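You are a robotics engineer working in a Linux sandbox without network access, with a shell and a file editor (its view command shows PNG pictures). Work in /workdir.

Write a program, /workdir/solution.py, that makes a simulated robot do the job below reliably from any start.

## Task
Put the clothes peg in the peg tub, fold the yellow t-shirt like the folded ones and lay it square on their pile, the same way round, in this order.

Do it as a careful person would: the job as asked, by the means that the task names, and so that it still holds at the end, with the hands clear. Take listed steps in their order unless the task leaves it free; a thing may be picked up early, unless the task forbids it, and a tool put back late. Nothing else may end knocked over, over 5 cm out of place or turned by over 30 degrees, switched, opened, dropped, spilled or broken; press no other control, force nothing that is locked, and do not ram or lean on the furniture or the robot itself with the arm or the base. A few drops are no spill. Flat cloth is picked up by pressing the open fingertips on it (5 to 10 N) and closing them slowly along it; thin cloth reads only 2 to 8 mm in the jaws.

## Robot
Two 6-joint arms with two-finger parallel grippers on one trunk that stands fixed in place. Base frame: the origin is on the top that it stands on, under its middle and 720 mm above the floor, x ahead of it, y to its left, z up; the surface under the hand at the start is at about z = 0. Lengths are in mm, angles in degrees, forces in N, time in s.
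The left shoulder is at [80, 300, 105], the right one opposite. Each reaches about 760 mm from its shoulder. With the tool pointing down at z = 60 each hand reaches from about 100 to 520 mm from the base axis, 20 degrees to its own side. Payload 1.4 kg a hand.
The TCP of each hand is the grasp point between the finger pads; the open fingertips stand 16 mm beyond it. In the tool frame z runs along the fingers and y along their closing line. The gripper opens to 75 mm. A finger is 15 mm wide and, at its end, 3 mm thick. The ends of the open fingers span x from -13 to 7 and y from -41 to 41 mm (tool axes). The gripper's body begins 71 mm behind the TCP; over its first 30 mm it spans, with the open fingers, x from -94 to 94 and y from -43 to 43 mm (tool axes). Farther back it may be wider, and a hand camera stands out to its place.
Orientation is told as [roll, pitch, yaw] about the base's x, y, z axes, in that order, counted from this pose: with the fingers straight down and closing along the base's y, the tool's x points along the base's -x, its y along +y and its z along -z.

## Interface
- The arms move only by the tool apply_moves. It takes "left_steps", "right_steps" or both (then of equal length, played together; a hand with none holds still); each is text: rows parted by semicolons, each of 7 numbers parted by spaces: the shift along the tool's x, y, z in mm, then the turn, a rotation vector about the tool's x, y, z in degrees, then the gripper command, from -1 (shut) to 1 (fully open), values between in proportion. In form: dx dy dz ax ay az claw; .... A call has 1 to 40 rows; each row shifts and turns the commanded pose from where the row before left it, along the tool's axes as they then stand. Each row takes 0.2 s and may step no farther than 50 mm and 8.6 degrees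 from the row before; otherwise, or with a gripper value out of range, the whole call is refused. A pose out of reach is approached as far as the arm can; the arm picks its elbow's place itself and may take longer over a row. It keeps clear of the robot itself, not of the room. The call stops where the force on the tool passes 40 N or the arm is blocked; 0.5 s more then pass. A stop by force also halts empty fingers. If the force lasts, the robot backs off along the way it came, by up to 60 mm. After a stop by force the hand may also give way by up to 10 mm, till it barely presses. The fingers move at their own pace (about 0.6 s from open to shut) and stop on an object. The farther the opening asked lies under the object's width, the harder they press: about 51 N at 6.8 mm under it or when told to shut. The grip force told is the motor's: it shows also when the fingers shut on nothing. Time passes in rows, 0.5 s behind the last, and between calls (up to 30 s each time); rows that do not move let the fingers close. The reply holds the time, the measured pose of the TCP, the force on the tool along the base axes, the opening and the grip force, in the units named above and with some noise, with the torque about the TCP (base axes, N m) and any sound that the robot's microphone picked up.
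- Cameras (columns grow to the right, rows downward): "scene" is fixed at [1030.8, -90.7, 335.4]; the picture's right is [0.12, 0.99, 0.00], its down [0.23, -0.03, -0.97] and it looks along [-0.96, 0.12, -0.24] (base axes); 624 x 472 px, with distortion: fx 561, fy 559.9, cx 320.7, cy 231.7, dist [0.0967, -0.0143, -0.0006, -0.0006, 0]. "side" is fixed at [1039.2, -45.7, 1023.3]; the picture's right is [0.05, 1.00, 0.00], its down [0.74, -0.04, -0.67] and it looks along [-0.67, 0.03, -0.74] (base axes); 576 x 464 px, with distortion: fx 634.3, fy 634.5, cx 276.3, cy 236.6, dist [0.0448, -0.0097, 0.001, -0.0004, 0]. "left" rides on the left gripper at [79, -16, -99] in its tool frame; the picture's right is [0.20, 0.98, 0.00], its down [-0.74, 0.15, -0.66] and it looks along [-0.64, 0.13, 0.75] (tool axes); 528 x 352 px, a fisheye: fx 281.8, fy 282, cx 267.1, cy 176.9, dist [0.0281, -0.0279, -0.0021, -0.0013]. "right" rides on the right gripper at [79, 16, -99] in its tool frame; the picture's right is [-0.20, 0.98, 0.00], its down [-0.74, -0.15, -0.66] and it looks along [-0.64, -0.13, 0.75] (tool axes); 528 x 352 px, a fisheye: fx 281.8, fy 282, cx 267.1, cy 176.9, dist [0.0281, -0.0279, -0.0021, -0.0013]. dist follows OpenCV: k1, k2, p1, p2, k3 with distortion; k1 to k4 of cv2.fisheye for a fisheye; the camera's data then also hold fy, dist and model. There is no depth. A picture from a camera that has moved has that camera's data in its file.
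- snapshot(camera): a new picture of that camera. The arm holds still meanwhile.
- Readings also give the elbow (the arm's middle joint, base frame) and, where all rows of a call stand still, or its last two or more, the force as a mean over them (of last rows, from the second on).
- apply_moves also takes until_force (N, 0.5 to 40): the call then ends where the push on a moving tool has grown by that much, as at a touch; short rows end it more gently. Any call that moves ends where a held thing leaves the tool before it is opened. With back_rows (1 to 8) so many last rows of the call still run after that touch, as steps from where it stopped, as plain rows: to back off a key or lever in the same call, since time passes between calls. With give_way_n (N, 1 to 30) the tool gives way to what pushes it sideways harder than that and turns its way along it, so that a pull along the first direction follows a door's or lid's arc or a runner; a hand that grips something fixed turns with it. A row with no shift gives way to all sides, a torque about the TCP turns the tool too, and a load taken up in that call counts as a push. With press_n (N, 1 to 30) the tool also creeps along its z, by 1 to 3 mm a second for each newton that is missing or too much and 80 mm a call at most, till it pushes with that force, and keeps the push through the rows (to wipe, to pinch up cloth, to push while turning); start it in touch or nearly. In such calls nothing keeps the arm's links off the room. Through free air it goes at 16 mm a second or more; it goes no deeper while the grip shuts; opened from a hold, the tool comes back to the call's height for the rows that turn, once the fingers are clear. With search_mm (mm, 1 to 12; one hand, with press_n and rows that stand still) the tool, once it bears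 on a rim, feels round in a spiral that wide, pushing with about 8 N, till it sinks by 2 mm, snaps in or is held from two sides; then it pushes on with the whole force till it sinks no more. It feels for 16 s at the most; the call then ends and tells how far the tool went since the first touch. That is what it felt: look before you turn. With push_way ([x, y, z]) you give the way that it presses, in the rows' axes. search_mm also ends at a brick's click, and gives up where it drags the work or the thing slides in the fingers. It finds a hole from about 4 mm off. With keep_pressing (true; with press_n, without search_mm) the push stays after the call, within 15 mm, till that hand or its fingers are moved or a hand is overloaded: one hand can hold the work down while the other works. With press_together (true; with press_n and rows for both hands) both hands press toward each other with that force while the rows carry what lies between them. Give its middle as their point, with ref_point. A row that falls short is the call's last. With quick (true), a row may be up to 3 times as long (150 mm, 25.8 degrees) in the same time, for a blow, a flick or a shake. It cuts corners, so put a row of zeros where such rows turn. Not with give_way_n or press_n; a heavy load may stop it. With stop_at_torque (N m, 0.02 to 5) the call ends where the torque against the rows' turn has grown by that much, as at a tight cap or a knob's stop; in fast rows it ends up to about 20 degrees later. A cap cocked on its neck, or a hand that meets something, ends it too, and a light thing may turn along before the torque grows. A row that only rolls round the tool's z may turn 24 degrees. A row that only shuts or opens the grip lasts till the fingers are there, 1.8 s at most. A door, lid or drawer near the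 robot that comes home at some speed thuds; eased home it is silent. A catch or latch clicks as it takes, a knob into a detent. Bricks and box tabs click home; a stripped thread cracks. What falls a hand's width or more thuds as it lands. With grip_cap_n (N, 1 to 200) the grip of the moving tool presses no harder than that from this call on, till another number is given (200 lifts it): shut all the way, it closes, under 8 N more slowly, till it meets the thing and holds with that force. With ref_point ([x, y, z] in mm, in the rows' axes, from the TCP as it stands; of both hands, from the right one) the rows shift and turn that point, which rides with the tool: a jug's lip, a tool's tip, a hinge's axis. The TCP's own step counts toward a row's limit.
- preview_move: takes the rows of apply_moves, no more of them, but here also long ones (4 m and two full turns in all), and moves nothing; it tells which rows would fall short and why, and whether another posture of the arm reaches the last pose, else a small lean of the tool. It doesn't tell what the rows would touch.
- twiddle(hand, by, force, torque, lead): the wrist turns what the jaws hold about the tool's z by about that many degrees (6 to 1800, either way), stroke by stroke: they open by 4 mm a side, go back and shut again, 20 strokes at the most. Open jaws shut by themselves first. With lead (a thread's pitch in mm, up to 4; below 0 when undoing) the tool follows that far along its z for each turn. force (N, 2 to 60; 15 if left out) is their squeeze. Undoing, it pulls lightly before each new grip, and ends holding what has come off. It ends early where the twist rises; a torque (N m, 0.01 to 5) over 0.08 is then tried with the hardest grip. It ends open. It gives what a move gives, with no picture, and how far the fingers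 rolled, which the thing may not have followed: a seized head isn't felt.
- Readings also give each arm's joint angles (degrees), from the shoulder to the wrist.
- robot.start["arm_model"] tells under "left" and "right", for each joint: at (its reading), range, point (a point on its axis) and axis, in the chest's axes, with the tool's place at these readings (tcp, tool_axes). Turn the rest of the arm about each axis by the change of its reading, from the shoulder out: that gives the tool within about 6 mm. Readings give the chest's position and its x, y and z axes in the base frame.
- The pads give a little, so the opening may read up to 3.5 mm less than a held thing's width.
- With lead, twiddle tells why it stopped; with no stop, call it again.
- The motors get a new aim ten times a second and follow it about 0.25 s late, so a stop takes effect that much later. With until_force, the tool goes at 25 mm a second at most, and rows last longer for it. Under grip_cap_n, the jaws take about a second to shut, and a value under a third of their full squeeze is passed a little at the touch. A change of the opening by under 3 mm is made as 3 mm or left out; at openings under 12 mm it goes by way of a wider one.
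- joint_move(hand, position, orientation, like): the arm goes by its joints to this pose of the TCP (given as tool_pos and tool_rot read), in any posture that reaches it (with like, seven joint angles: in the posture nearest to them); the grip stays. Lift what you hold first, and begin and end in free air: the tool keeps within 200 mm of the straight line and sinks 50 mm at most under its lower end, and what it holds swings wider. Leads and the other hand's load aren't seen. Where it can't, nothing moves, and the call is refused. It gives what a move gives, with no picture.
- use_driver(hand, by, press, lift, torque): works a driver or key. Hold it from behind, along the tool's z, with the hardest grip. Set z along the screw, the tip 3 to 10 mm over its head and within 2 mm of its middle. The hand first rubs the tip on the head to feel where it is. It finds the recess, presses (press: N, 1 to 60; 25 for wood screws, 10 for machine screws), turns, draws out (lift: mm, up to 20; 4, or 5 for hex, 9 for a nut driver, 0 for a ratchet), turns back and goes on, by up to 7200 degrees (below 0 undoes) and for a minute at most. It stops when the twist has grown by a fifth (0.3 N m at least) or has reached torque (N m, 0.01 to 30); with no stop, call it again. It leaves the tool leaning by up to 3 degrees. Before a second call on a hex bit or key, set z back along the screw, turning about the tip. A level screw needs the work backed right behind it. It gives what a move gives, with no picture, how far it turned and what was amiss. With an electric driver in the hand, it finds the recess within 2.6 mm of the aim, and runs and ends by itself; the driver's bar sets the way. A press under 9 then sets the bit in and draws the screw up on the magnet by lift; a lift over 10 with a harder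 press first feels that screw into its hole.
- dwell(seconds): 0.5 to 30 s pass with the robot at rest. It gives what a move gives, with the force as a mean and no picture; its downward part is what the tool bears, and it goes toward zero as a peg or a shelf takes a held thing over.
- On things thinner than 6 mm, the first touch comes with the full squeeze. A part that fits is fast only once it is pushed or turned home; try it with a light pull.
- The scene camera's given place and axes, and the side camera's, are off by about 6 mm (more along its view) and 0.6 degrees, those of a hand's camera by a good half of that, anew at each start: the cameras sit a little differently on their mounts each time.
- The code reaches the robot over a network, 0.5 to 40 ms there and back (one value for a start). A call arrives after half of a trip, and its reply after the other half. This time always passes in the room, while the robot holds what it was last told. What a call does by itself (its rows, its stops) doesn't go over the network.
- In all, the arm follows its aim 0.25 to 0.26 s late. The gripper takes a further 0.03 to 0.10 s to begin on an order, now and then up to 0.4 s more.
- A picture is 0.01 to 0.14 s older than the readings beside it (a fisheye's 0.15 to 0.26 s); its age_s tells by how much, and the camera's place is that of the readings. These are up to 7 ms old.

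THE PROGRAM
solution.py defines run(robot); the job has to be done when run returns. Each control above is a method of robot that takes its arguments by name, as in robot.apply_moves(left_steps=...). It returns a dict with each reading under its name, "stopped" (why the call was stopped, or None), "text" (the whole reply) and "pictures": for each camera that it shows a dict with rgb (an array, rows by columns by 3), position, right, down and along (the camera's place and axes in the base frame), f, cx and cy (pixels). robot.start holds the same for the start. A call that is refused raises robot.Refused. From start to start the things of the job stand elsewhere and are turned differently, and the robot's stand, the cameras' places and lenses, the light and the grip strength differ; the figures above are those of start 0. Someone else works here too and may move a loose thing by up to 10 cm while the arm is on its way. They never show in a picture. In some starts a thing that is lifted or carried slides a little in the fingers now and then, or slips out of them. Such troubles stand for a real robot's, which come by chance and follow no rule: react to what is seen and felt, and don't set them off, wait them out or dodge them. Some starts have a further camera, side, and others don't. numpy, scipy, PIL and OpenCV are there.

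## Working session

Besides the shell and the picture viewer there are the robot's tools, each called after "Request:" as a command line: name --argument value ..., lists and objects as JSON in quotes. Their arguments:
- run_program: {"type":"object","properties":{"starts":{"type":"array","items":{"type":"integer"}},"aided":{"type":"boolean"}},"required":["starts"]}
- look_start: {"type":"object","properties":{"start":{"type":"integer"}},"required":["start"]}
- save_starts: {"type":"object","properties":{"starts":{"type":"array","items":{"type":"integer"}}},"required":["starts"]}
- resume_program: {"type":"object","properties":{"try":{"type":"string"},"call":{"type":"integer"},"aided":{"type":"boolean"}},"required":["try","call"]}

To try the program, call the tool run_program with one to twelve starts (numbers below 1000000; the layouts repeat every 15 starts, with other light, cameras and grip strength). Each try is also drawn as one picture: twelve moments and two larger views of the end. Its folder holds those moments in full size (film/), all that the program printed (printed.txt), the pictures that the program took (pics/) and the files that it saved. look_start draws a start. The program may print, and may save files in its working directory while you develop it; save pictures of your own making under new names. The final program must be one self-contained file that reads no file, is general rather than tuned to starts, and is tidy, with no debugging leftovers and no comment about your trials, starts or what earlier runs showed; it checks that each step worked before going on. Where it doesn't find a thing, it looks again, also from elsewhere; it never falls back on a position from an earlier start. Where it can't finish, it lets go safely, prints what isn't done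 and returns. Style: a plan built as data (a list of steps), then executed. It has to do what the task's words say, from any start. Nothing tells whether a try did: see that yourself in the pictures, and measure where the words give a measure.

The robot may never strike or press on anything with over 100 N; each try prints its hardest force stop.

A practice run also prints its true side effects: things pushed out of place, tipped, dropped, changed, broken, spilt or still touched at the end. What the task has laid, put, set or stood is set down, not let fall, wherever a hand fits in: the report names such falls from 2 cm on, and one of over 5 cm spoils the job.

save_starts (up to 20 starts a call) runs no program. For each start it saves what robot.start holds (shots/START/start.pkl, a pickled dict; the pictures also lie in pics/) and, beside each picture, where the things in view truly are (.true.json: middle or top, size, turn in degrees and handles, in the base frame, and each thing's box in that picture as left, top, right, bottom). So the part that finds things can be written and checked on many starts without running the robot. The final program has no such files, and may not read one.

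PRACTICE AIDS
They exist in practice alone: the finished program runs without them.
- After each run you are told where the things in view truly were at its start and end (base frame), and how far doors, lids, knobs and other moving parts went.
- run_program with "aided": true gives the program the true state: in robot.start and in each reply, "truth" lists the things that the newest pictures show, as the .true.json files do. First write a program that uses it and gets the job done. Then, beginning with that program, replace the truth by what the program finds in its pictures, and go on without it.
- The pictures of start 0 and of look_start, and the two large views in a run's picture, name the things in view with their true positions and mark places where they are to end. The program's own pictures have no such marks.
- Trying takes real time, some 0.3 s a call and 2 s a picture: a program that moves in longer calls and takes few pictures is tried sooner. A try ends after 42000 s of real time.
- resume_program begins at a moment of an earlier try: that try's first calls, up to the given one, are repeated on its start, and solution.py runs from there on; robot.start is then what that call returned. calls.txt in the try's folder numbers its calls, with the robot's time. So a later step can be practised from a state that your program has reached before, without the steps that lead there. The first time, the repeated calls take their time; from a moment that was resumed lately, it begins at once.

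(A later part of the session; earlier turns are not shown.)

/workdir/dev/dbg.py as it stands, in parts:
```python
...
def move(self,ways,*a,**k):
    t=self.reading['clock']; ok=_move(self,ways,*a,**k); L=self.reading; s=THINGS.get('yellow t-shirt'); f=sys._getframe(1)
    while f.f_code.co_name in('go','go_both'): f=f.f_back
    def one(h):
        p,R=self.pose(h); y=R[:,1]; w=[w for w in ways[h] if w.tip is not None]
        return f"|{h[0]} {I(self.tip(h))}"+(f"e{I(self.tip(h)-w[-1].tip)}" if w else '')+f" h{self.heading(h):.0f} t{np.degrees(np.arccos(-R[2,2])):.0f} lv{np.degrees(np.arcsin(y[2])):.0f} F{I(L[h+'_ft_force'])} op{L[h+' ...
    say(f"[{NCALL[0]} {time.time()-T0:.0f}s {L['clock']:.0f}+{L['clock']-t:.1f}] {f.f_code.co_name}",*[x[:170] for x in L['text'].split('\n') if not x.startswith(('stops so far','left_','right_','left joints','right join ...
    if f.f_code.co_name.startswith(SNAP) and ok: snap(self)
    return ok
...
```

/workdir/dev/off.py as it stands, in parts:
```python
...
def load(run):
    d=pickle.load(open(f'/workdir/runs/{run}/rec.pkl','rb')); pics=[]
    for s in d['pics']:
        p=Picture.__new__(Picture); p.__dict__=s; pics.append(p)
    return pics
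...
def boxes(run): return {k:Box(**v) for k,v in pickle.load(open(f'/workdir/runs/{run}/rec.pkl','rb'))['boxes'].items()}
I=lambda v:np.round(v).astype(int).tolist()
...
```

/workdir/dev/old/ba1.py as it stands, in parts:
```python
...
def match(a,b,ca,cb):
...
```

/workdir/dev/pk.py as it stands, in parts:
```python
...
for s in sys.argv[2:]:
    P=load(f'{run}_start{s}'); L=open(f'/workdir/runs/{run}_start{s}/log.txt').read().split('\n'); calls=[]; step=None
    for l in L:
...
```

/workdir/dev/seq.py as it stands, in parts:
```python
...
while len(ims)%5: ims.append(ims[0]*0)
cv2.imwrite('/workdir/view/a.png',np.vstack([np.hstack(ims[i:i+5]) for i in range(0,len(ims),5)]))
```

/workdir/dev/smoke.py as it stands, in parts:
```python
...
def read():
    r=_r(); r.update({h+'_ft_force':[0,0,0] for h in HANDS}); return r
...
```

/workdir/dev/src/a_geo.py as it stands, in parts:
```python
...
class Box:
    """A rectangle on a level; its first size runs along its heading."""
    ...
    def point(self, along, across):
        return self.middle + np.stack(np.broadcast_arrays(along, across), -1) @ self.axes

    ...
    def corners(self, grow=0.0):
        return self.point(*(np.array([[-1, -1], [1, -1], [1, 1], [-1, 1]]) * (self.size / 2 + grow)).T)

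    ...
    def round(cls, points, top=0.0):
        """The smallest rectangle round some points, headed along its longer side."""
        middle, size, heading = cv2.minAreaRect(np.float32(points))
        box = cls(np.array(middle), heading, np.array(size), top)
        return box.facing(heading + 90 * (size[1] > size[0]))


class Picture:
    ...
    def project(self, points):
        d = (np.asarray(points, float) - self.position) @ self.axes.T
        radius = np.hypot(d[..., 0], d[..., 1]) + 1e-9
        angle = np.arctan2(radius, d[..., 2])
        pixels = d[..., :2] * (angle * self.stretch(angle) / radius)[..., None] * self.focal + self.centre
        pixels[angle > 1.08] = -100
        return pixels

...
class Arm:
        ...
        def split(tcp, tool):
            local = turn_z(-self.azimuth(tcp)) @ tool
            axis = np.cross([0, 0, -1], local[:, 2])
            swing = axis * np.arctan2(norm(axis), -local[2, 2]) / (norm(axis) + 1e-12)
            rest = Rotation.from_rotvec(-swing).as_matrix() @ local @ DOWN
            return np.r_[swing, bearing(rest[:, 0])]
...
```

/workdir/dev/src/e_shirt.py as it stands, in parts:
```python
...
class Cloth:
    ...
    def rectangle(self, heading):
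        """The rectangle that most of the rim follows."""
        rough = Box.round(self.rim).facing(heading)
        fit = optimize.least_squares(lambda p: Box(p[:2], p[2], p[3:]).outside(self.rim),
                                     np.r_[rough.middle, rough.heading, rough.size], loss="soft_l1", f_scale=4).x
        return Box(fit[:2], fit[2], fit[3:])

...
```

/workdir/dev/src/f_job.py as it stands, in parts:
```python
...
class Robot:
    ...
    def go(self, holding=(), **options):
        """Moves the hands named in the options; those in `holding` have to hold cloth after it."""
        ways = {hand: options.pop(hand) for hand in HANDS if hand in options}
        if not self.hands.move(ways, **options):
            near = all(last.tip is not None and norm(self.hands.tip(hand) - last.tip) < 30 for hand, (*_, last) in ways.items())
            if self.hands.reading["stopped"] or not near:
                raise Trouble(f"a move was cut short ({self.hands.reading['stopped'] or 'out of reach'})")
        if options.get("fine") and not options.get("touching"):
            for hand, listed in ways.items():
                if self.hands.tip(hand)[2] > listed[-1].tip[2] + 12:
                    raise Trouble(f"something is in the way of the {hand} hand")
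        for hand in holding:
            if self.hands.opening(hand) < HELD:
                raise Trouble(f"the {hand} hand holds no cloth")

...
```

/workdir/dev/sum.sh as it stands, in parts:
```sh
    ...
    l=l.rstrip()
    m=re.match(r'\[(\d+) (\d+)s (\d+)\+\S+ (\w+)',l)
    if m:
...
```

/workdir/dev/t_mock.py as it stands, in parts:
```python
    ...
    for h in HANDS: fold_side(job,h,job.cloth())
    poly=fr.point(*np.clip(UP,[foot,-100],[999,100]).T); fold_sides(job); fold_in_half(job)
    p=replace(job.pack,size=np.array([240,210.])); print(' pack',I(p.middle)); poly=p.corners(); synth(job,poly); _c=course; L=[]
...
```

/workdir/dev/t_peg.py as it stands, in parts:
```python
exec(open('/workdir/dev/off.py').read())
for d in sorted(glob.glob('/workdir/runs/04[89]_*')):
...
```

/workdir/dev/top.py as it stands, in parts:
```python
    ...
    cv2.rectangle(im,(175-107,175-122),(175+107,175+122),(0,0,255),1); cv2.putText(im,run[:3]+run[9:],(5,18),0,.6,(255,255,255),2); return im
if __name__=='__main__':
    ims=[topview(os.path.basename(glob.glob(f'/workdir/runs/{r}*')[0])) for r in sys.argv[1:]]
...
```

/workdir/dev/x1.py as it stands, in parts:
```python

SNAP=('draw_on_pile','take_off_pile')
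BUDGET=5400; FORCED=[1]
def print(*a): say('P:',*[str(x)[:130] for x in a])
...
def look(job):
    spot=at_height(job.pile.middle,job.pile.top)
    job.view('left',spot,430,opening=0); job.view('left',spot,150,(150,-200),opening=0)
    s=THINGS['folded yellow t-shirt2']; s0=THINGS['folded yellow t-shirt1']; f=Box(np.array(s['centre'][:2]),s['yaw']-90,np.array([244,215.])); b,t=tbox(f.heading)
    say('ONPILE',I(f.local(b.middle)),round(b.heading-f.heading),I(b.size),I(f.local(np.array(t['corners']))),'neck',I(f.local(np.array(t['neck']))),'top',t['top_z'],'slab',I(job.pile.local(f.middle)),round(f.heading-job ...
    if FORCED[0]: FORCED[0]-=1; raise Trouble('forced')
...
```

Request:
run_program --starts '[165,166,167,168,169,170,172,174,175,177,178,179]' --aided true

```text
start 165: the program ran to its end; ended at 582 s after 419 calls; force stops 0; side effects: none; picture: runs/056_start165/film.png
truly, at the start (base frame, mm): clothes peg middle [438.0, -93.0, 9.0], turned 17.0 degrees; tub top [285.0, -222.0, 4.0], turned 76.0 degrees; yellow t-shirt middle [300.0, 235.0, 26.0], its own corners (two of the hem, then the upper outer ends) [[351.0, 266.0, 6.0], [332.0, 216.0, 2.0], [285.0, 267.0, 1.0], [324.0, 91.0, 7.0]], the middle of its top edge [266.0, 191.0, 2.0], 21% lying open; peg tub middle [285.0, -222.0, 25.0], turned 76.0 degrees; price sign middle [363.0, -535.0, 48.0], turned 90.0 degrees; coin plate middle [415.0, -535.0, 38.0], turned 90.0 degrees; parts block middle [383.0, -535.0, 24.0], turned 90.0 degrees; centre rod middle [310.0, -535.0, 70.0], turned 90.0 degrees; chute plate middle [475.0, -535.0, 35.0], turned 90.0 degrees; dosing wheel middle [213.0, -535.0, 21.0], turned 90.0 degrees; folded yellow t-shirt middle [216.0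, 572.0, 31.0], turned 102.0 degrees; folded yellow t-shirt middle [222.0, 584.0, 52.0], turned 101.0 degrees; folded yellow t-shirt middle [220.0, 579.0, 10.0], turned 99.0 degrees; coin box middle [392.0, -661.0, 51.0], turned 105.0 degrees; domed lid middle [248.0, -665.0, 24.0], turned 90.0 degrees
truly, at the end (base frame, mm): clothes peg middle [279.0, -224.0, 13.0], turned -15.0 degrees; tub top [284.0, -225.0, 4.0], turned 75.0 degrees; yellow t-shirt middle [237.0, 617.0, 73.0], its own corners (two of the hem, then the upper outer ends) [[207.0, 524.0, 76.0], [151.0, 641.0, 78.0], [180.0, 707.0, 67.0], [306.0, 498.0, 63.0]], the middle of its top edge [116.0, 583.0, 64.0], 31% lying open; peg tub middle [284.0, -225.0, 25.0], turned 75.0 degrees; centre rod middle [310.0, -535.0, 70.0], turned 90.0 degrees; price sign middle [363.0, -535.0, 48.0], turned 90.0 degrees
truly, parts that move: window handle turns from 0 (shut) to 90 (open) degrees: 0 at the start, 0 to 0 on the way, 0 at the end

start 166: the program ran to its end; ended at 539 s after 395 calls; force stops 0; side effects: none; picture: runs/056_start166/film.png
truly, at the start (base frame, mm): clothes peg middle [396.0, -100.0, 9.0], turned 107.0 degrees; tub top [283.0, -115.0, 4.0], turned -83.0 degrees; yellow t-shirt middle [275.0, 207.0, 26.0], its own corners (two of the hem, then the upper outer ends) [[329.0, 232.0, 6.0], [304.0, 184.0, 2.0], [264.0, 240.0, 1.0], [281.0, 61.0, 7.0]], the middle of its top edge [236.0, 167.0, 2.0], 20% lying open; peg tub middle [283.0, -115.0, 25.0], turned -83.0 degrees; folded yellow t-shirt middle [253.0, 509.0, 31.0], turned 116.0 degrees; folded yellow t-shirt middle [256.0, 515.0, 52.0], turned 115.0 degrees; folded yellow t-shirt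 middle [255.0, 517.0, 10.0], turned 113.0 degrees; chute plate middle [425.0, -585.0, 35.0], turned 90.0 degrees; coin plate middle [365.0, -585.0, 38.0], turned 90.0 degrees; price sign middle [313.0, -585.0, 48.0], turned 90.0 degrees; parts block middle [333.0, -585.0, 24.0], turned 90.0 degrees; centre rod middle [260.0, -585.0, 70.0], turned 90.0 degrees; dosing wheel middle [163.0, -585.0, 21.0], turned 90.0 degrees; coin box middle [342.0, -711.0, 51.0], turned 105.0 degrees
truly, at the end (base frame, mm): clothes peg middle [282.0, -119.0, 17.0], turned 8.0 degrees; tub top [280.0, -118.0, 9.0], turned -84.0 degrees; yellow t-shirt middle [296.0, 28.0, 9.0], its own corners (two of the hem, then the upper outer ends) [[67.0, -85.0, 6.0], [81.0, 69.0, 6.0], [435.0, 200.0, 12.0], [354.0, -131.0, 12.0]], the middle of its top edge [497.0, 21.0, 12.0], 63% lying open; peg tub middle [280.0, -120.0, 30.0], turned -84.0 degrees; folded yellow t-shirt middle [256.0, 515.0, 52.0], turned 115.0 degrees; folded yellow t-shirt middle [253.0, 509.0, 31.0], turned 116.0 degrees

start 167: the program ran to its end; ended at 592 s after 432 calls; force stops 0; side effects: none; picture: runs/056_start167/film.png
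truly, at the start (base frame, mm): clothes peg middle [441.0, -139.0, 9.0], turned -84.0 degrees; tub top [193.0, -6.0, 4.0], turned 173.0 degrees; yellow t-shirt middle [290.0, 246.0, 26.0], its own corners (two of the hem, then the upper outer ends) [[342.0, 276.0, 6.0], [322.0, 226.0, 2.0], [276.0, 278.0, 1.0], [310.0, 102.0, 7.0]], the middle of its top edge [255.0, 203.0, 2.0], 20% lying open; price sign middle [363.0, -535.0, 48.0], turned 90.0 degrees; coin plate middle [415.0, -535.0, 38.0], turned 90.0 degrees; parts block middle [383.0, -535.0, 24.0], turned 90.0 degrees; chute plate middle [475.0, -535.0, 35.0], turned 90.0 degrees; centre rod middle [310.0, -535.0, 70.0], turned 90.0 degrees; folded yellow t-shirt middle [237.0, 533.0, 52.0], turned 70.0 degrees; folded yellow t-shirt middle [232.0, 532.0, 31.0], turned 71.0 degrees; folded yellow t-shirt middle [239.0, 534.0, 10.0], turned 68.0 degrees; dosing wheel middle [213.0, -535.0, 21.0], turned 90.0 degrees; peg tub middle [193.0, -6.0, 25.0], turned 173.0 degrees; coin box middle [392.0, -661.0, 51.0], turned 105.0 degrees; domed lid middle [248.0, -665.0, 24.0], turned 90.0 degrees
truly, at the end (base frame, mm): clothes peg middle [196.0, -2.0, 18.0], turned -100.0 degrees; tub top [199.0, -2.0, 10.0], turned 173.0 degrees; yellow t-shirt middle [248.0, 39.0, 9.0], its own corners (two of the hem, then the upper outer ends) [[397.0, -187.0, 6.0], [509.0, 151.0, 10.0], [288.0, 270.0, 1.0], [173.0, -138.0, 5.0]], the middle of its top edge [190.0, 55.0, 6.0], 65% lying open; peg tub middle [200.0, -3.0, 31.0], turned 173.0 degrees; centre rod middle [310.0, -535.0, 70.0], turned 90.0 degrees; price sign middle [363.0, -535.0, 48.0], turned 90.0 degrees
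truly, parts that move: window handle turns from 0 (shut) to 90 (open) degrees: 0 at the start, 0 to 0 on the way, 0 at the end

start 168: the program ran to its end; ended at 630 s after 461 calls; force stops 0; side effects: none; picture: runs/056_start168/film.png
truly, at the start (base frame, mm): clothes peg middle [292.0, -249.0, 9.0], turned -141.0 degrees; tub top [304.0, -72.0, 4.0], turned 103.0 degrees; yellow t-shirt middle [313.0, 272.0, 26.0], its own corners (two of the hem, then the upper outer ends) [[365.0, 302.0, 6.0], [345.0, 252.0, 2.0], [300.0, 304.0, 1.0], [333.0, 128.0, 7.0]], the middle of its top edge [278.0, 229.0, 2.0], 20% lying open; price sign middle [363.0, -535.0, 48.0], turned 90.0 degrees; coin plate middle [415.0, -535.0, 38.0], turned 90.0 degrees; parts block middle [383.0, -535.0, 24.0], turned 90.0 degrees; chute plate middle [475.0, -535.0, 35.0], turned 90.0 degrees; centre rod middle [310.0, -535.0, 70.0], turned 90.0 degrees; peg tub middle [304.0, -72.0, 25.0], turned 103.0 degrees; folded yellow t-shirt middle [198.0, 532.0, 52.0], turned 85.0 degrees; folded yellow t-shirt middle [194.0, 530.0, 31.0], turned 86.0 degrees; dosing wheel middle [213.0, -535.0, 21.0], turned 90.0 degrees; folded yellow t-shirt middle [200.0, 538.0, 10.0], turned 83.0 degrees; coin box middle [392.0, -661.0, 51.0], turned 105.0 degrees; domed lid middle [248.0, -665.0, 24.0], turned 90.0 degrees
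truly, at the end (base frame, mm): clothes peg middle [307.0, -71.0, 20.0], turned -163.0 degrees; tub top [303.0, -72.0, 12.0], turned 105.0 degrees; yellow t-shirt middle [275.0, 20.0, 10.0], its own corners (two of the hem, then the upper outer ends) [[349.0, 150.0, 4.0], [248.0, 273.0, 2.0], [462.0, 47.0, 8.0], [262.0, -169.0, 3.0]], the middle of its top edge [275.0, -132.0, 5.0], 48% lying open; peg tub middle [305.0, -73.0, 33.0], turned 105.0 degrees; centre rod middle [310.0, -535.0, 70.0], turned 90.0 degrees; price sign middle [363.0, -535.0, 48.0], turned 90.0 degrees
truly, parts that move: window handle turns from 0 (shut) to 90 (open) degrees: 0 at the start, 0 to 0 on the way, 0 at the end

start 169: the program ran to its end; ended at 636 s after 457 calls; force stops 0; side effects: none; picture: runs/056_start169/film.png
truly, at the start (base frame, mm): clothes peg middle [330.0, -42.0, 9.0], turned 71.0 degrees; tub top [459.0, -180.0, 4.0], turned 176.0 degrees; yellow t-shirt middle [303.0, 218.0, 26.0], its own corners (two of the hem, then the upper outer ends) [[353.0, 251.0, 6.0], [335.0, 200.0, 2.0], [287.0, 249.0, 1.0], [331.0, 75.0, 7.0]], the middle of its top edge [270.0, 173.0, 2.0], 20% lying open; peg tub middle [459.0, -180.0, 25.0], turned 176.0 degrees; price sign middle [363.0, -535.0, 48.0], turned 90.0 degrees; coin plate middle [415.0, -535.0, 38.0], turned 90.0 degrees; parts block middle [383.0, -535.0, 24.0], turned 90.0 degrees; chute plate middle [475.0, -535.0, 35.0], turned 90.0 degrees; centre rod middle [310.0, -535.0, 70.0], turned 90.0 degrees; dosing wheel middle [213.0, -535.0, 21.0], turned 90.0 degrees; folded yellow t-shirt middle [244.0, 624.0, 52.0], turned 60.0 degrees; folded yellow t-shirt middle [238.0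, 619.0, 31.0], turned 61.0 degrees; coin box middle [392.0, -661.0, 51.0], turned 105.0 degrees; folded yellow t-shirt middle [246.0, 622.0, 10.0], turned 58.0 degrees; domed lid middle [248.0, -665.0, 24.0], turned 90.0 degrees
truly, at the end (base frame, mm): clothes peg middle [472.0, -179.0, 13.0], turned -3.0 degrees; tub top [465.0, -180.0, 4.0], turned 175.0 degrees; yellow t-shirt middle [279.0, -103.0, 29.0], its own corners (two of the hem, then the upper outer ends) [[277.0, -11.0, 17.0], [270.0, -47.0, 57.0], [329.0, -118.0, 1.0], [298.0, -81.0, 1.0]], the middle of its top edge [205.0, -53.0, 9.0], 17% lying open; peg tub middle [465.0, -180.0, 25.0], turned 175.0 degrees; centre rod middle [310.0, -535.0, 70.0], turned 90.0 degrees; price sign middle [363.0, -535.0, 48.0], turned 90.0 degrees
truly, parts that move: window handle turns from 0 (shut) to 90 (open) degrees: 0 at the start, 0 to 0 on the way, 0 at the end

start 170: the program ran to its end; ended at 621 s after 452 calls; force stops 0; side effects: none; picture: runs/056_start170/film.png
truly, at the start (base frame, mm): clothes peg middle [381.0, -64.0, 9.0], turned -85.0 degrees; tub top [251.0, -104.0, 4.0], turned -49.0 degrees; yellow t-shirt middle [300.0, 264.0, 26.0], its own corners (two of the hem, then the upper outer ends) [[357.0, 282.0, 6.0], [326.0, 238.0, 2.0], [294.0, 299.0, 1.0], [287.0, 119.0, 7.0]], the middle of its top edge [256.0, 230.0, 2.0], 20% lying open; price sign middle [363.0, -535.0, 48.0], turned 90.0 degrees; coin plate middle [415.0, -535.0, 38.0], turned 90.0 degrees; parts block middle [383.0, -535.0, 24.0], turned 90.0 degrees; centre rod middle [310.0, -535.0, 70.0], turned 90.0 degrees; peg tub middle [251.0, -104.0, 25.0], turned -49.0 degrees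; chute plate middle [475.0, -535.0, 35.0], turned 90.0 degrees; dosing wheel middle [213.0, -535.0, 21.0], turned 90.0 degrees; folded yellow t-shirt middle [211.0, 564.0, 31.0], turned 121.0 degrees; folded yellow t-shirt middle [213.0, 570.0, 52.0], turned 120.0 degrees; folded yellow t-shirt middle [213.0, 572.0, 10.0], turned 118.0 degrees; coin box middle [392.0, -661.0, 51.0], turned 105.0 degrees; domed lid middle [248.0, -665.0, 24.0], turned 90.0 degrees
truly, at the end (base frame, mm): clothes peg middle [252.0, -105.0, 13.0], turned -137.0 degrees; tub top [251.0, -103.0, 4.0], turned -49.0 degrees; yellow t-shirt middle [232.0, 603.0, 72.0], its own corners (two of the hem, then the upper outer ends) [[219.0, 452.0, 71.0], [151.0, 576.0, 83.0], [175.0, 699.0, 59.0], [244.0, 552.0, 67.0]], the middle of its top edge [136.0, 546.0, 68.0], 31% lying open; peg tub middle [251.0, -103.0, 25.0], turned -49.0 degrees; centre rod middle [310.0, -535.0, 70.0], turned 90.0 degrees; price sign middle [363.0, -535.0, 48.0], turned 90.0 degrees
truly, parts that move: window handle turns from 0 (shut) to 90 (open) degrees: 0 at the start, 0 to 0 on the way, 0 at the end

start 172: the program ran to its end; ended at 657 s after 498 calls; force stops 0; side effects: none; picture: runs/056_start172/film.png
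truly, at the start (base frame, mm): clothes peg middle [348.0, -465.0, 9.0], turned -73.0 degrees; tub top [266.0, -316.0, 4.0], turned 75.0 degrees; yellow t-shirt middle [206.0, -28.0, 26.0], its own corners (two of the hem, then the upper outer ends) [[264.0, -13.0, 6.0], [231.0, -56.0, 2.0], [201.0, 6.0, 1.0], [188.0, -173.0, 7.0]], the middle of its top edge [161.0, -61.0, 2.0], 20% lying open; folded yellow t-shirt middle [285.0, 341.0, 52.0], turned 65.0 degrees; folded yellow t-shirt middle [280.0, 337.0, 31.0], turned 66.0 degrees; folded yellow t-shirt middle [287.0, 339.0, 10.0], turned 64.0 degrees; centre rod middle [260.0, -785.0, 70.0], turned 90.0 degrees; dosing wheel middle [163.0, -785.0, 21.0], turned 90.0 degrees; parts block middle [333.0, -785.0, 24.0], turned 90.0 degrees; chute plate middle [425.0, -785.0, 35.0], turned 90.0 degrees; domed lid middle [198.0, -915.0, 24.0], turned 90.0 degrees; peg tub middle [266.0, -316.0, 25.0], turned 75.0 degrees; coin box middle [342.0, -911.0, 51.0], turned 105.0 degrees
truly, at the end (base frame, mm): clothes peg middle [265.0, -311.0, 13.0], turned -14.0 degrees; tub top [263.0, -312.0, 4.0], turned 75.0 degrees; yellow t-shirt middle [241.0, -31.0, 17.0], its own corners (two of the hem, then the upper outer ends) [[177.0, -27.0, 4.0], [188.0, 57.0, 10.0], [225.0, 6.0, 11.0], [219.0, -185.0, 1.0]], the middle of its top edge [109.0, -11.0, 3.0], 32% lying open; folded yellow t-shirt middle [285.0, 341.0, 52.0], turned 65.0 degrees; folded yellow t-shirt middle [280.0, 337.0, 31.0], turned 66.0 degrees; peg tub middle [263.0, -312.0, 25.0], turned 75.0 degrees; folded yellow t-shirt middle [287.0, 339.0, 10.0], turned 64.0 degrees
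truly, parts that move: window handle turns from 0 (shut) to 90 (open) degrees: 0 at the start, 0 to 0 on the way, 0 at the end

start 174: the program ran to its end; ended at 556 s after 404 calls; force stops 0; side effects: none; picture: runs/056_start174/film.png
truly, at the start (base frame, mm): clothes peg middle [426.0, -77.0, 9.0], turned 175.0 degrees; tub top [290.0, -122.0, 4.0], turned 69.0 degrees; yellow t-shirt middle [203.0, 168.0, 26.0], its own corners (two of the hem, then the upper outer ends) [[249.0, 207.0, 6.0], [238.0, 154.0, 2.0], [184.0, 197.0, 1.0], [248.0, 29.0, 7.0]], the middle of its top edge [176.0, 120.0, 2.0], 20% lying open; peg tub middle [290.0, -122.0, 25.0], turned 69.0 degrees; price sign middle [363.0, -535.0, 48.0], turned 90.0 degrees; coin plate middle [415.0, -535.0, 38.0], turned 90.0 degrees; parts block middle [383.0, -535.0, 24.0], turned 90.0 degrees; chute plate middle [475.0, -535.0, 35.0], turned 90.0 degrees; centre rod middle [310.0, -535.0, 70.0], turned 90.0 degrees; dosing wheel middle [213.0, -535.0, 21.0], turned 90.0 degrees; folded yellow t-shirt middle [295.0, 644.0, 31.0], turned 75.0 degrees; folded yellow t-shirt middle [301.0, 643.0, 52.0], turned 73.0 degrees; folded yellow t-shirt middle [302.0, 647.0, 10.0], turned 72.0 degrees; coin box middle [392.0, -661.0, 51.0], turned 105.0 degrees; domed lid middle [248.0, -665.0, 24.0], turned 90.0 degrees
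truly, at the end (base frame, mm): clothes peg middle [287.0, -123.0, 13.0], turned -112.0 degrees; tub top [288.0, -121.0, 4.0], turned 68.0 degrees; yellow t-shirt middle [328.0, 651.0, 73.0], its own corners (two of the hem, then the upper outer ends) [[243.0, 616.0, 69.0], [298.0, 755.0, 70.0], [319.0, 686.0, 67.0], [299.0, 532.0, 72.0]], the middle of its top edge [211.0, 681.0, 64.0], 31% lying open; peg tub middle [288.0, -121.0, 25.0], turned 68.0 degrees; centre rod middle [310.0, -535.0, 70.0], turned 90.0 degrees; price sign middle [363.0, -535.0, 48.0], turned 90.0 degrees
truly, parts that move: window handle turns from 0 (shut) to 90 (open) degrees: 0 at the start, 0 to 0 on the way, 0 at the end

start 175: the program ran to its end; ended at 600 s after 447 calls; force stops 0; side effects: none; picture: runs/056_start175/film.png
truly, at the start (base frame, mm): clothes peg middle [374.0, -14.0, 9.0], turned 114.0 degrees; tub top [228.0, -201.0, 4.0], turned 34.0 degrees; yellow t-shirt middle [216.0, 217.0, 26.0], its own corners (two of the hem, then the upper outer ends) [[264.0, 251.0, 6.0], [249.0, 200.0, 2.0], [199.0, 247.0, 1.0], [250.0, 75.0, 7.0]], the middle of its top edge [185.0, 170.0, 2.0], 20% lying open; peg tub middle [228.0, -201.0, 25.0], turned 34.0 degrees; chute plate middle [375.0, -535.0, 35.0], turned 90.0 degrees; coin plate middle [315.0, -535.0, 38.0], turned 90.0 degrees; parts block middle [283.0, -535.0, 24.0], turned 90.0 degrees; price sign middle [263.0, -535.0, 48.0], turned 90.0 degrees; dosing wheel middle [113.0, -535.0, 21.0], turned 90.0 degrees; coin box middle [292.0, -661.0, 51.0], turned 105.0 degrees; folded yellow t-shirt middle [173.0, 626.0, 31.0], turned 88.0 degrees; folded yellow t-shirt middle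 [177.0, 630.0, 52.0], turned 87.0 degrees; folded yellow t-shirt middle [179.0, 634.0, 10.0], turned 86.0 degrees
truly, at the end (base frame, mm): clothes peg middle [248.0, -246.0, 13.0], turned 29.0 degrees; tub top [226.0, -215.0, 4.0], turned 35.0 degrees; yellow t-shirt middle [183.0, 15.0, 13.0], its own corners (two of the hem, then the upper outer ends) [[358.0, 244.0, 2.0], [352.0, -86.0, 4.0], [120.0, -88.0, 55.0], [126.0, 82.0, 29.0]], the middle of its top edge [111.0, -80.0, 25.0], 50% lying open; peg tub middle [226.0, -215.0, 25.0], turned 35.0 degrees; price sign middle [263.0, -535.0, 48.0], turned 90.0 degrees; coin plate middle [315.0, -535.0, 38.0], turned 90.0 degrees; chute plate middle [375.0, -535.0, 35.0], turned 90.0 degrees

start 177: the program ran to its end; ended at 616 s after 462 calls; force stops 0; side effects: none; picture: runs/056_start177/film.png
truly, at the start (base frame, mm): clothes peg middle [420.0, -144.0, 9.0], turned -140.0 degrees; tub top [239.0, -137.0, 4.0], turned 77.0 degrees; yellow t-shirt middle [257.0, 174.0, 26.0], its own corners (two of the hem, then the upper outer ends) [[303.0, 212.0, 6.0], [292.0, 160.0, 2.0], [238.0, 203.0, 1.0], [302.0, 35.0, 7.0]], the middle of its top edge [230.0, 126.0, 2.0], 20% lying open; peg tub middle [239.0, -137.0, 25.0], turned 77.0 degrees; price sign middle [363.0, -535.0, 48.0], turned 90.0 degrees; coin plate middle [415.0, -535.0, 38.0], turned 90.0 degrees; parts block middle [383.0, -535.0, 24.0], turned 90.0 degrees; centre rod middle [310.0, -535.0, 70.0], turned 90.0 degrees; chute plate middle [475.0, -535.0, 35.0], turned 90.0 degrees; dosing wheel middle [213.0, -535.0, 21.0], turned 90.0 degrees; folded yellow t-shirt middle [204.0, 546.0, 31.0], turned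 112.0 degrees; folded yellow t-shirt middle [208.0, 552.0, 52.0], turned 111.0 degrees; folded yellow t-shirt middle [207.0, 551.0, 10.0], turned 109.0 degrees; coin box middle [392.0, -661.0, 51.0], turned 105.0 degrees; domed lid middle [248.0, -665.0, 24.0], turned 90.0 degrees
truly, at the end (base frame, mm): clothes peg middle [243.0, -141.0, 18.0], turned -104.0 degrees; tub top [242.0, -140.0, 9.0], turned 78.0 degrees; yellow t-shirt middle [241.0, 59.0, 11.0], its own corners (two of the hem, then the upper outer ends) [[163.0, -229.0, 2.0], [311.0, -76.0, 2.0], [247.0, 290.0, 7.0], [383.0, 26.0, 1.0]], the middle of its top edge [273.0, 236.0, 29.0], 40% lying open; peg tub middle [244.0, -141.0, 30.0], turned 78.0 degrees; centre rod middle [310.0, -535.0, 70.0], turned 90.0 degrees; price sign middle [363.0, -535.0, 48.0], turned 90.0 degrees

start 178: the program ran to its end; ended at 619 s after 471 calls; force stops 0; side effects: none; picture: runs/056_start178/film.png
truly, at the start (base frame, mm): clothes peg middle [417.0, -224.0, 9.0], turned -88.0 degrees; tub top [357.0, -58.0, 4.0], turned 11.0 degrees; yellow t-shirt middle [217.0, 256.0, 26.0], its own corners (two of the hem, then the upper outer ends) [[265.0, 293.0, 6.0], [251.0, 241.0, 2.0], [199.0, 286.0, 1.0], [257.0, 116.0, 7.0]], the middle of its top edge [189.0, 209.0, 2.0], 20% lying open; price sign middle [363.0, -535.0, 48.0], turned 90.0 degrees; coin plate middle [415.0, -535.0, 38.0], turned 90.0 degrees; parts block middle [383.0, -535.0, 24.0], turned 90.0 degrees; centre rod middle [310.0, -535.0, 70.0], turned 90.0 degrees; peg tub middle [357.0, -58.0, 25.0], turned 11.0 degrees; chute plate middle [475.0, -535.0, 35.0], turned 90.0 degrees; folded yellow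 t-shirt middle [341.0, 583.0, 31.0], turned 110.0 degrees; folded yellow t-shirt middle [345.0, 590.0, 52.0], turned 109.0 degrees; folded yellow t-shirt middle [343.0, 588.0, 10.0], turned 108.0 degrees; dosing wheel middle [213.0, -535.0, 21.0], turned 90.0 degrees; coin box middle [392.0, -661.0, 51.0], turned 105.0 degrees
truly, at the end (base frame, mm): clothes peg middle [365.0, -65.0, 16.0], turned -171.0 degrees; tub top [357.0, -64.0, 8.0], turned 10.0 degrees; yellow t-shirt middle [253.0, 23.0, 9.0], its own corners (two of the hem, then the upper outer ends) [[77.0, 35.0, 32.0], [258.0, 234.0, 2.0], [495.0, -34.0, 9.0], [75.0, -53.0, 17.0]], the middle of its top edge [328.0, -119.0, 2.0], 60% lying open; peg tub middle [358.0, -64.0, 29.0], turned 10.0 degrees; centre rod middle [310.0, -535.0, 70.0], turned 90.0 degrees; price sign middle [363.0, -535.0, 48.0], turned 90.0 degrees

start 179: the program ran to its end; ended at 625 s after 466 calls; force stops 8, the hardest at 59 N; side effects: none; picture: runs/056_start179/film.png
truly, at the start (base frame, mm): clothes peg middle [390.0, -262.0, 9.0], turned -143.0 degrees; tub top [250.0, -352.0, 4.0], turned -83.0 degrees; yellow t-shirt middle [203.0, -73.0, 26.0], its own corners (two of the hem, then the upper outer ends) [[261.0, -60.0, 6.0], [227.0, -102.0, 2.0], [199.0, -39.0, 1.0], [180.0, -218.0, 7.0]], the middle of its top edge [157.0, -105.0, 2.0], 20% lying open; folded yellow t-shirt middle [323.0, 239.0, 52.0], turned 94.0 degrees; folded yellow t-shirt middle [316.0, 229.0, 31.0], turned 96.0 degrees; folded yellow t-shirt middle [320.0, 238.0, 10.0], turned 93.0 degrees; peg tub middle [250.0, -352.0, 25.0], turned -83.0 degrees
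truly, at the end (base frame, mm): clothes peg middle [251.0, -352.0, 15.0], turned -173.0 degrees; tub top [250.0, -354.0, 7.0], turned -83.0 degrees; yellow t-shirt middle [219.0, -139.0, 14.0], its own corners (two of the hem, then the upper outer ends) [[160.0, 127.0, 9.0], [357.0, -6.0, 6.0], [209.0, -297.0, 10.0], [327.0, -186.0, 1.0]], the middle of its top edge [137.0, -209.0, 13.0], 37% lying open; folded yellow t-shirt middle [323.0, 234.0, 52.0], turned 101.0 degrees; folded yellow t-shirt middle [317.0, 225.0, 31.0], turned 98.0 degrees; folded yellow t-shirt middle [321.0, 233.0, 10.0], turned 96.0 degrees; peg tub middle [250.0, -355.0, 28.0], turned -83.0 degrees
```

```bash
cd /workdir; cat > dev/sum2.py <<'EOF'
# sum2.py RUN [starts] : one short story per try
import sys,re,glob
run=sys.argv[1]
for d in sorted(glob.glob(f'/workdir/runs/{run}_start*')):
    s=d.split('start')[1]
    if len(sys.argv)>2 and s not in sys.argv[2:]: continue
    out=[]; k=-1
    for l in open(d+'/log.txt'):
        l=l.rstrip(); m=re.match(r'\[(\d+) (\d+)s (\d+)\+\S+ (\w+)',l)
        if m:
            t=m[2]
            if m[4]=='overlook': k+=1
            if 'stopped' in l: out.append('!'+m[4][:8]+('-slip' if 'left the tool' in l else '-force'))
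            elif 'out of reach' in l: out.append('!'+m[4][:8]+'-reach')
        elif l.startswith('fit'):
            w=l.split(); out.append(f"{k}:{w[1][0].upper() if w[1]!='None' else '-'}{'f' if w[3]=='-1' else ''}{'h' if w[5]!='None' else ''}")
        elif l.startswith('span'): out.append('s'+l[5:])
        elif l.startswith('neck'):
            w=l.split()
            if out and not out[-1].startswith(('#fold','n')): out.append(f"n({w[1][:-3]},{w[2]},{w[3][2:]})")
        elif l.startswith('== '):
            n=l[3:]
            if n in('fold_sides','take_off_pile'): out.append('#'+n[:4])
        elif l.startswith('pack'): out.append(f'\n     {k}:'+re.sub(r'^pack \S+ \S+ ','pack ',l))
        elif l.startswith('ONPILE'): out.append('\n     '+re.sub(r' \[\[.*\]\]','',l)+'\n    ')
        elif l.startswith('P:'):
            if 'forced' not in l: out.append('<'+re.sub(r'^P: [^:]*: ','',l)[:42]+'>')
        elif l.startswith(('FAILED','ENOUGH')): out.append(l[:200])
    print(s,f'L{int(s)%15}',' '.join(out),t)
EOF
python3 dev/sum2.py 056
```

```text
165 L0 0:- s544 1:Eh <the left hand caught no cloth.> 2:- s576 3:E s534 4:Eh s362 5:Hfh s322 n(-5.5,468,1.4) #fold 
     10:pack [222,220] out [-12,11] badge [17,-9] true [222,214] top 46.0 
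     ONPILE [21,-15] 5 [190,258] neck [-94,0] top 111.0 slab [-6,17] 3
     #take 12:-f !take_far-slip <a move was cut short (stopped in row 5 (ri> 13:-f s452 s515 14:Efh s318 n(3.2,476,0.8) #fold 
     19:pack [223,223] out [-22,12] badge [11,-12] true [221,214] top 44.0 
     ONPILE [13,6] 7 [207,223] neck [-101,9] top 110.0 slab [-6,4] 1
     5475
166 L1 0:- s515 1:Efh s295 n(-1.2,455,0.9) #fold 
     6:pack [233,251] out [-32,18] badge [14,-18] true [221,222] top 50.0 <the folded t-shirt isn't of the size of th> 7:-f s456 s553 8:Eh s363 n(0.0,0,inf) 9:Hh s423 n(0.0,0,inf) 10:H !nip-force !nip-force !nip-force <the left hand caught no cloth.> 11:- s405 s549 12:E s578 13:Eh s367 n(0.0,0,inf) 14:H s545 15:E s333 s315 n(-5.5,463,2.9) 16:H ENOUGH 5486
167 L2 0:- s506 1:Eh s349 n(4.5,452,1.9) 2:H s405 s571 3:E s555 4:E s478 5:E s551 6:E s582 7:E s422 s537 8:Eh s319 n(2.0,454,1.2) 9:H s530 10:Eh s315 n(5.5,460,1.4) #fold 
     16:pack [225,239] out [-29,11] badge [18,-17] true [209,243] top 49.0 <the folded t-shirt isn't of the size of th> 17:-f s568 18:E s520 19:Eh ENOUGH 5493
168 L3 0:- s538 1:E s546 2:Eh s319 n(-6.5,477,0.8) #fold 
     8:pack [231,240] out [-20,11] badge [30,0] true [227,219] top 53.0 <the folded t-shirt isn't of the size of th> 9:-f s393 s586 10:E s486 11:E s527 12:E s496 13:Eh s303 n(0.2,481,1.1) #fold 
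     18:pack [233,248] out [-29,8] badge [29,-6] true [238,224] top 43.0 <the folded t-shirt isn't of the size of th> 19:-f s430 s471 20:E s425 s528 21:Eh ENOUGH 5880
169 L4 0:- s532 1:E s552 2:Eh s325 n(-6.0,473,1.1) #fold !fold_inw-reach !overlook-reach <a move was cut short (out of reach).> <1.003 is not a number from -1 to 1.> 6:- s501 7:E !take_up-slip <a move was cut short (stopped in row 3 (ri> 8:- s544 9:E s540 10:E s469 11:E s490 12:E s581 13:E s546 14:Eh s319 n(9.0,469,4.6) 15:H s509 16:Eh s311 n(5.8,462,1.2) #fold !fold_inw-reach n(5.2,482,1.4) 
     22:pack [235,223] out [-15,12] badge [12,-1] true [218,208] top 47.0 
     ONPILE [7,-93] 17 [212,245] neck [-93,-106] top 107.0 slab [-10,82] -5
     #take 24:-f ENOUGH 5732
170 L5 0:- s551 1:Efh s305 n(-6.0,452,1.0) 2:H s539 3:Eh s324 n(-0.5,467,0.9) #fold 
     8:pack [237,213] out [-16,11] badge [12,-3] true [225,203] top 49.0 
     ONPILE [19,-3] 6 [213,226] neck [-101,-3] top 108.0 slab [2,6] 1
     #take 10:-f <the right hand caught no cloth.> 11:-f s491 12:Eh s335 n(-12.0,457,4.2) 13:H s428 s555 14:Eh s430 n(-2.8,392,3.5) 15:Hh s354 n(-0.5,483,2.3) #fold 
     21:pack [229,225] out [-10,8] badge [24,10] true [234,228] top 45.0 
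     ONPILE [45,-11] 0 [217,251] neck [-70,13] top 104.0 slab [-4,13] 6
     5500
172 L7 0:- s541 1:Efh s286 n(1.5,470,1.2) #fold 
     6:pack [232,231] out [-22,22] badge [11,-6] true [218,231] top 51.0 <something sticks out of the folded t-shirt> 7:-f <the left hand caught no cloth.> !recover-reach 8:- s491 9:Ef s479 10:Ef s448 s590 11:E s464 12:E !nip-force !nip-force !nip-force <the left hand caught no cloth.> 13:- s436 s482 14:Ef s458 s446 15:E s435 s446 16:E s505 17:Eh s305 n(-2.0,477,2.2) #fold 
     22:pack [227,235] out [-28,37] badge [10,0] true [227,214] top 52.0 <something sticks out of the folded t-shirt> 23:-f ENOUGH 5866
174 L9 0:- s524 1:Eh s300 n(-5.5,473,1.2) #fold !fold_inw-reach n(-5.0,479,1.1) 
     6:pack [227,219] out [-11,12] badge [14,0] true [233,211] top 48.0 
     ONPILE [23,3] 5 [204,246] neck [-100,15] top 108.0 slab [-10,6] 1
     #take 8:-f <the right hand caught no cloth.> 9:-f <the right hand holds no cloth.> 10:-f s354 s589 11:E <the left hand caught no cloth.> 12:- s581 13:Eh s313 n(1.0,462,2.9) #fold 
     19:pack [225,234] out [-15,9] badge [12,10] true [218,229] top 47.0 
     ONPILE [22,7] 2 [210,234] neck [-95,7] top 105.0 slab [-13,13] 4
     5039
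175 L10 0:- s559 1:Efh s323 n(-7.0,435,1.9) 2:H s521 3:Eh s315 n(-6.2,386,1.2) 4:H s530 5:Eh s301 n(-1.0,401,1.6) 6:H s475 7:Eh s298 n(-3.0,388,1.1) 8:H s515 9:Eh s308 n(0.0,404,1.4) 10:H s468 11:Eh s293 <the t-shirt doesn't lie spread out.> 12:- s519 13:E s495 14:Eh s411 n(-2.2,387,7.4) 15:H s624 16:E s440 s574 17:Eh s307 n(12.0,430,4.2) 18:H ENOUGH <the peg tub isn't to be seen.> <1.003 is not a number from -1 to 1.> <the peg tub isn't to be seen.> <1.003 is not a number from -1 to 1.> 5599
177 L12 0:- s541 1:Eh s403 2:Hf s465 3:Ef <the left hand caught no cloth.> 4:-f <the right hand caught no cloth.> <1.003 is not a number from -1 to 1.> <1.003 is not a number from -1 to 1.> 5:-f s532 6:Ef s459 s503 7:Efh s328 8:Hf s532 10:Ef s512 11:E s590 12:Ef s500 13:Eh s325 14:Hf s532 16:E s454 s532 17:Eh ENOUGH 5856
178 L13 0:- s516 1:Eh s331 n(-7.2,459,0.9) 2:H s491 3:Eh s325 n(-4.0,467,1.5) #fold !fold_inw-reach n(-3.8,480,1.0) 
     9:pack [229,228] out [-18,15] badge [9,-5] true [213,232] top 42.0 
     ONPILE [27,4] 13 [203,221] neck [-83,-8] top 110.0 slab [-4,13] 5
     #take 11:-f <the right hand caught no cloth.> 12:-f <the right hand caught no cloth.> 13:-f <the right hand caught no cloth.> 14:-f <the right hand caught no cloth.> 15:-f <the right hand caught no cloth.> 16:-f <the right hand caught no cloth.> 17:-f <the right hand caught no cloth.> 18:-f <the right hand caught no cloth.> 19:-f <the right hand caught no cloth.> 20:-f s466 21:Ef <the right hand caught no cloth.> 22:-fh s400 <the t-shirt doesn't lie spread out.> 23:- ENOUGH 5651
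179 L14 0:- s541 1:Efh s296 !draw_on-reach <a move was cut short (out of reach).> 2:- s573 3:E s499 4:E s408 s575 5:E s344 s334 !draw_on-reach <a move was cut short (out of reach).> 6:-f s551 7:Eh s299 !draw_on-reach <a move was cut short (out of reach).> 8:- s481 9:E s400 s553 10:Efh !nip-force !nip-force <a move was cut short (stopped in row 2 (ri> 11:-fh !nip-force <a move was cut short (stopped in row 3 (ri> <the t-shirt doesn't lie spread out.> 12:-fh !nip-force <a move was cut short (stopped in row 3 (ri> 13:-fh !nip-force <a move was cut short (stopped in row 2 (ri> 14:-fh !nip-force <a move was cut short (stopped in row 2 (ri> 15:-fh !nip-force !nip-force <something is in the way of the right hand.> 16:-fh !nip-force <a move was cut short (stopped in row 2 (ri> 17:-fh !nip-force !nip-force !nip-force <the left hand caught no cloth.> 18:-fh !nip-force <a move was cut short (stopped in row 3 (ri> 19:-fh !nip-force <a move was cut short (stopped in row 3 (ri> 20:-fh !nip-force <a move was cut short (stopped in row 3 (ri> 21:-fh !nip-force <a move was cut short (stopped in row 2 (ri> 22:-fh !nip-force <a move was cut short (stopped in row 3 (ri> 23:-fh !nip-force <a move was cut short (stopped in row 2 (ri> <the t-shirt doesn't lie spread out.> 4495
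```

```bash
cd /workdir/dev; cat > onp.py <<'EOF'
# onp.py RUN starts : the pack on the table and the same on the pile, side by side
exec(open('/workdir/dev/off.py').read())
import re
def frame_view(p,b,z,label,R=160):
    g=b.point(*np.meshgrid(np.r_[-R:R:1.],np.r_[-R:R:1.],indexing='ij')); im=cv2.remap(p.rgb,np.float32(p.project(np.dstack([g,np.full(g.shape[:2],z)]))),None,cv2.INTER_CUBIC)[...,::-1].copy()
    cv2.rectangle(im,(R-107,R-122),(R+107,R+122),(0,0,255),1); cv2.putText(im,label,(5,16),0,.55,(255,255,255),2); return im
def events(run):
    P={p.call:p for p in load(run)}; call=0; calls=[]; ev=[]
    for l in open(f'/workdir/runs/{run}/log.txt'):
        m=re.match(r'\[(\d+) \d+s \S+ (\w+)',l)
        if m: call=int(m[1]); calls.append((call,m[2]))
        elif l.startswith('pack'):
            w=l.split(); ev.append(('pack',P[call+1],Box(np.array(eval(w[1]),float),float(w[2]),np.array(eval(w[3]),float))))
        elif l.startswith('ONPILE'):
            c=[c for c,n in calls if n=='view'][-2]; p=P[c+1]; s=p.truth['folded yellow t-shirt2']; ev.append(('pile',p,Box(np.array(s['centre'][:2]),s['yaw']-90,np.array([244,215.]))))
    return ev
if __name__=='__main__':
    ims=[]; ALL=os.environ.get('ALL')
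    for s in sys.argv[2:]:
        ev=events(f'{sys.argv[1]}_start{s}')
        for i,(k,p,b) in enumerate(ev):
            if (ALL and k==ALL) or (not ALL and (k=='pile' or (i+1<len(ev) and ev[i+1][0]=='pile'))): ims.append(frame_view(p,b,18 if k=='pack' else 80,f'{s} {k}'))
    while len(ims)%4: ims.append(ims[0]*0)
    cv2.imwrite('/workdir/view/a.png',np.vstack([np.hstack(ims[i:i+4]) for i in range(0,len(ims),4)]))
EOF
python3 onp.py 056 165 170 174 178 169
```

```text
(no output)
```

View /workdir/view/a.png

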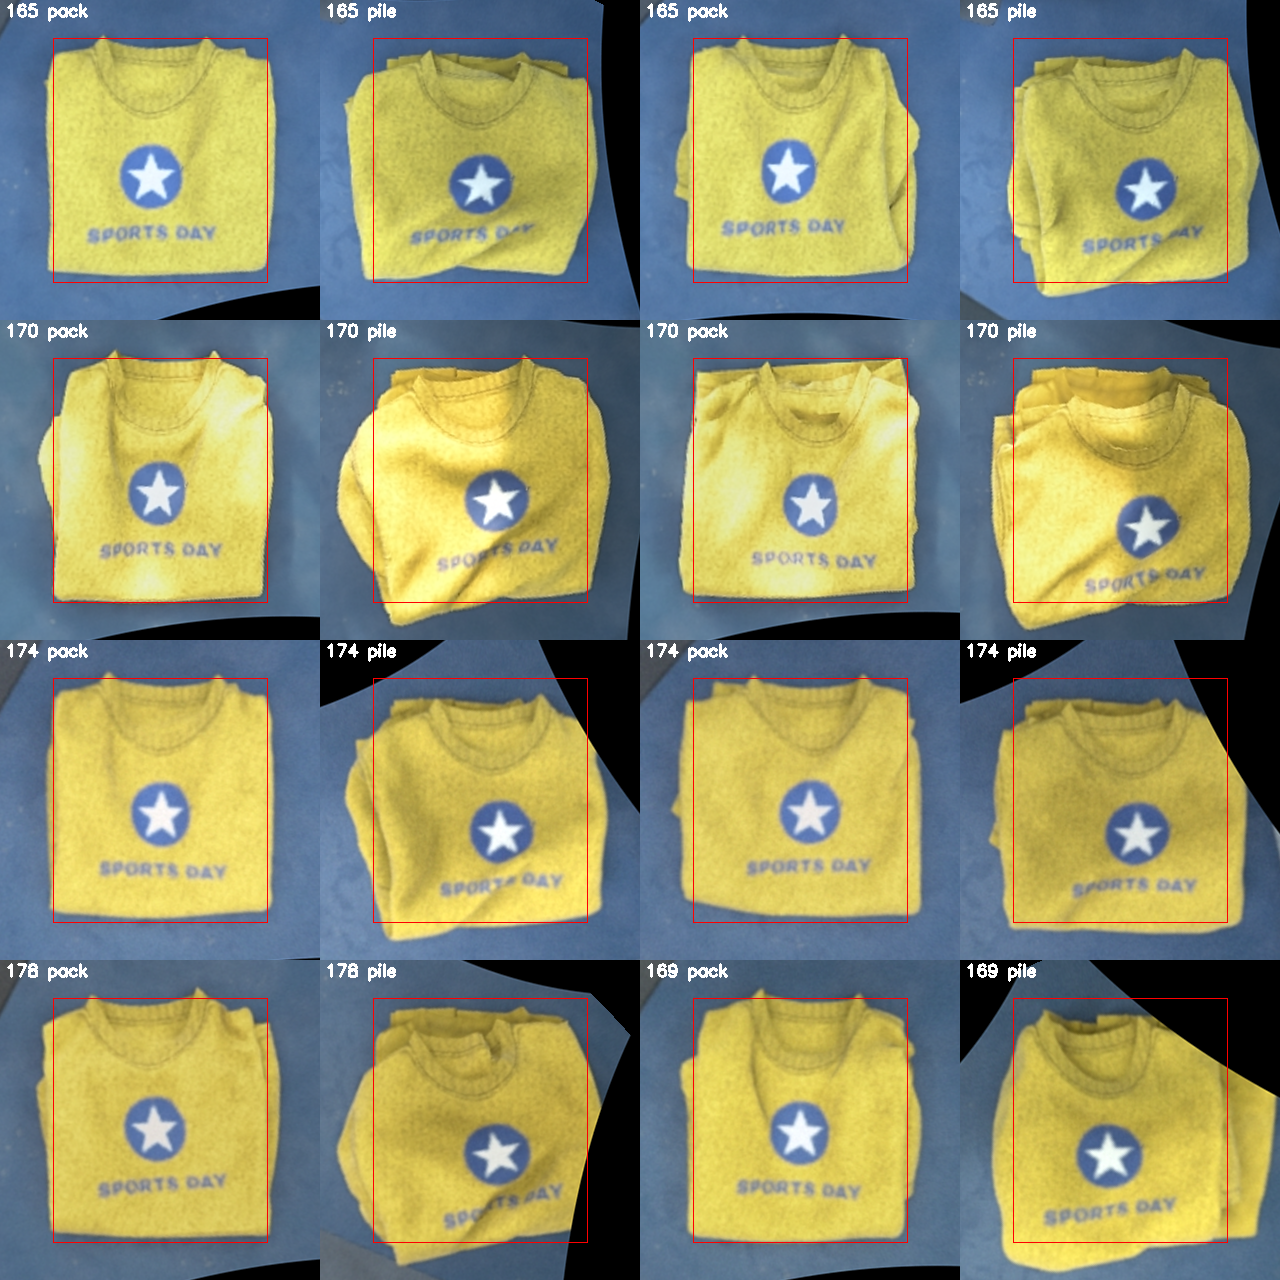

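```bash
cd /workdir/dev; cat > /tmp/q.py <<'EOF'
exec(open('/workdir/dev/off.py').read())
for s in 165,169,170,178:
    P=load(f'056_start{s}'); o=[]
    for k in '012':
        L=[p.truth['folded yellow t-shirt'+k] for p in P if 'folded yellow t-shirt'+k in p.truth]
        o.append((I(np.subtract(L[-1]['centre'],L[0]['centre'])[:2]),round(L[-1]['yaw']-L[0]['yaw'])))
    print(s,o,'wall',I(boxes(f'056_start{s}')['table'].corners()[2]))
a=cv2.imread('/workdir/start0/pics/000_scene.png'); b=cv2.imread('/workdir/start0/pics/000_side.png')
f=sorted(glob.glob('/workdir/runs/056_start174/pics/*_s*.png')); print(len(f),f[:4])
c=cv2.imread(f[3]); 
cv2.imwrite('/workdir/view/a.png',np.hstack([cv2.resize(a[130:400,400:624],None,fx=2.2,fy=2.2,interpolation=cv2.INTER_CUBIC)[:590],cv2.resize(c,(int(c.shape[1]*590/c.shape[0]),590))]))
EOF
python3 /tmp/q.py
```

```text
165 [([0, 1], 0), ([0, 1], 0), ([-6, 15], 3)] wall [540, 830]
169 [([0, 1], 0), ([0, 0], 0), ([36, 73], -5)] wall [540, 828]
170 [([0, 0], 0), ([0, 0], 0), ([-13, 8], 7)] wall [538, 828]
178 [([0, 0], 0), ([-1, 0], 0), ([-6, 8], 4)] wall [538, 820]
10 ['/workdir/runs/056_start174/pics/000_scene.png', '/workdir/runs/056_start174/pics/000_side.png', '/workdir/runs/056_start174/pics/184_side.png', '/workdir/runs/056_start174/pics/186_side.png']
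```

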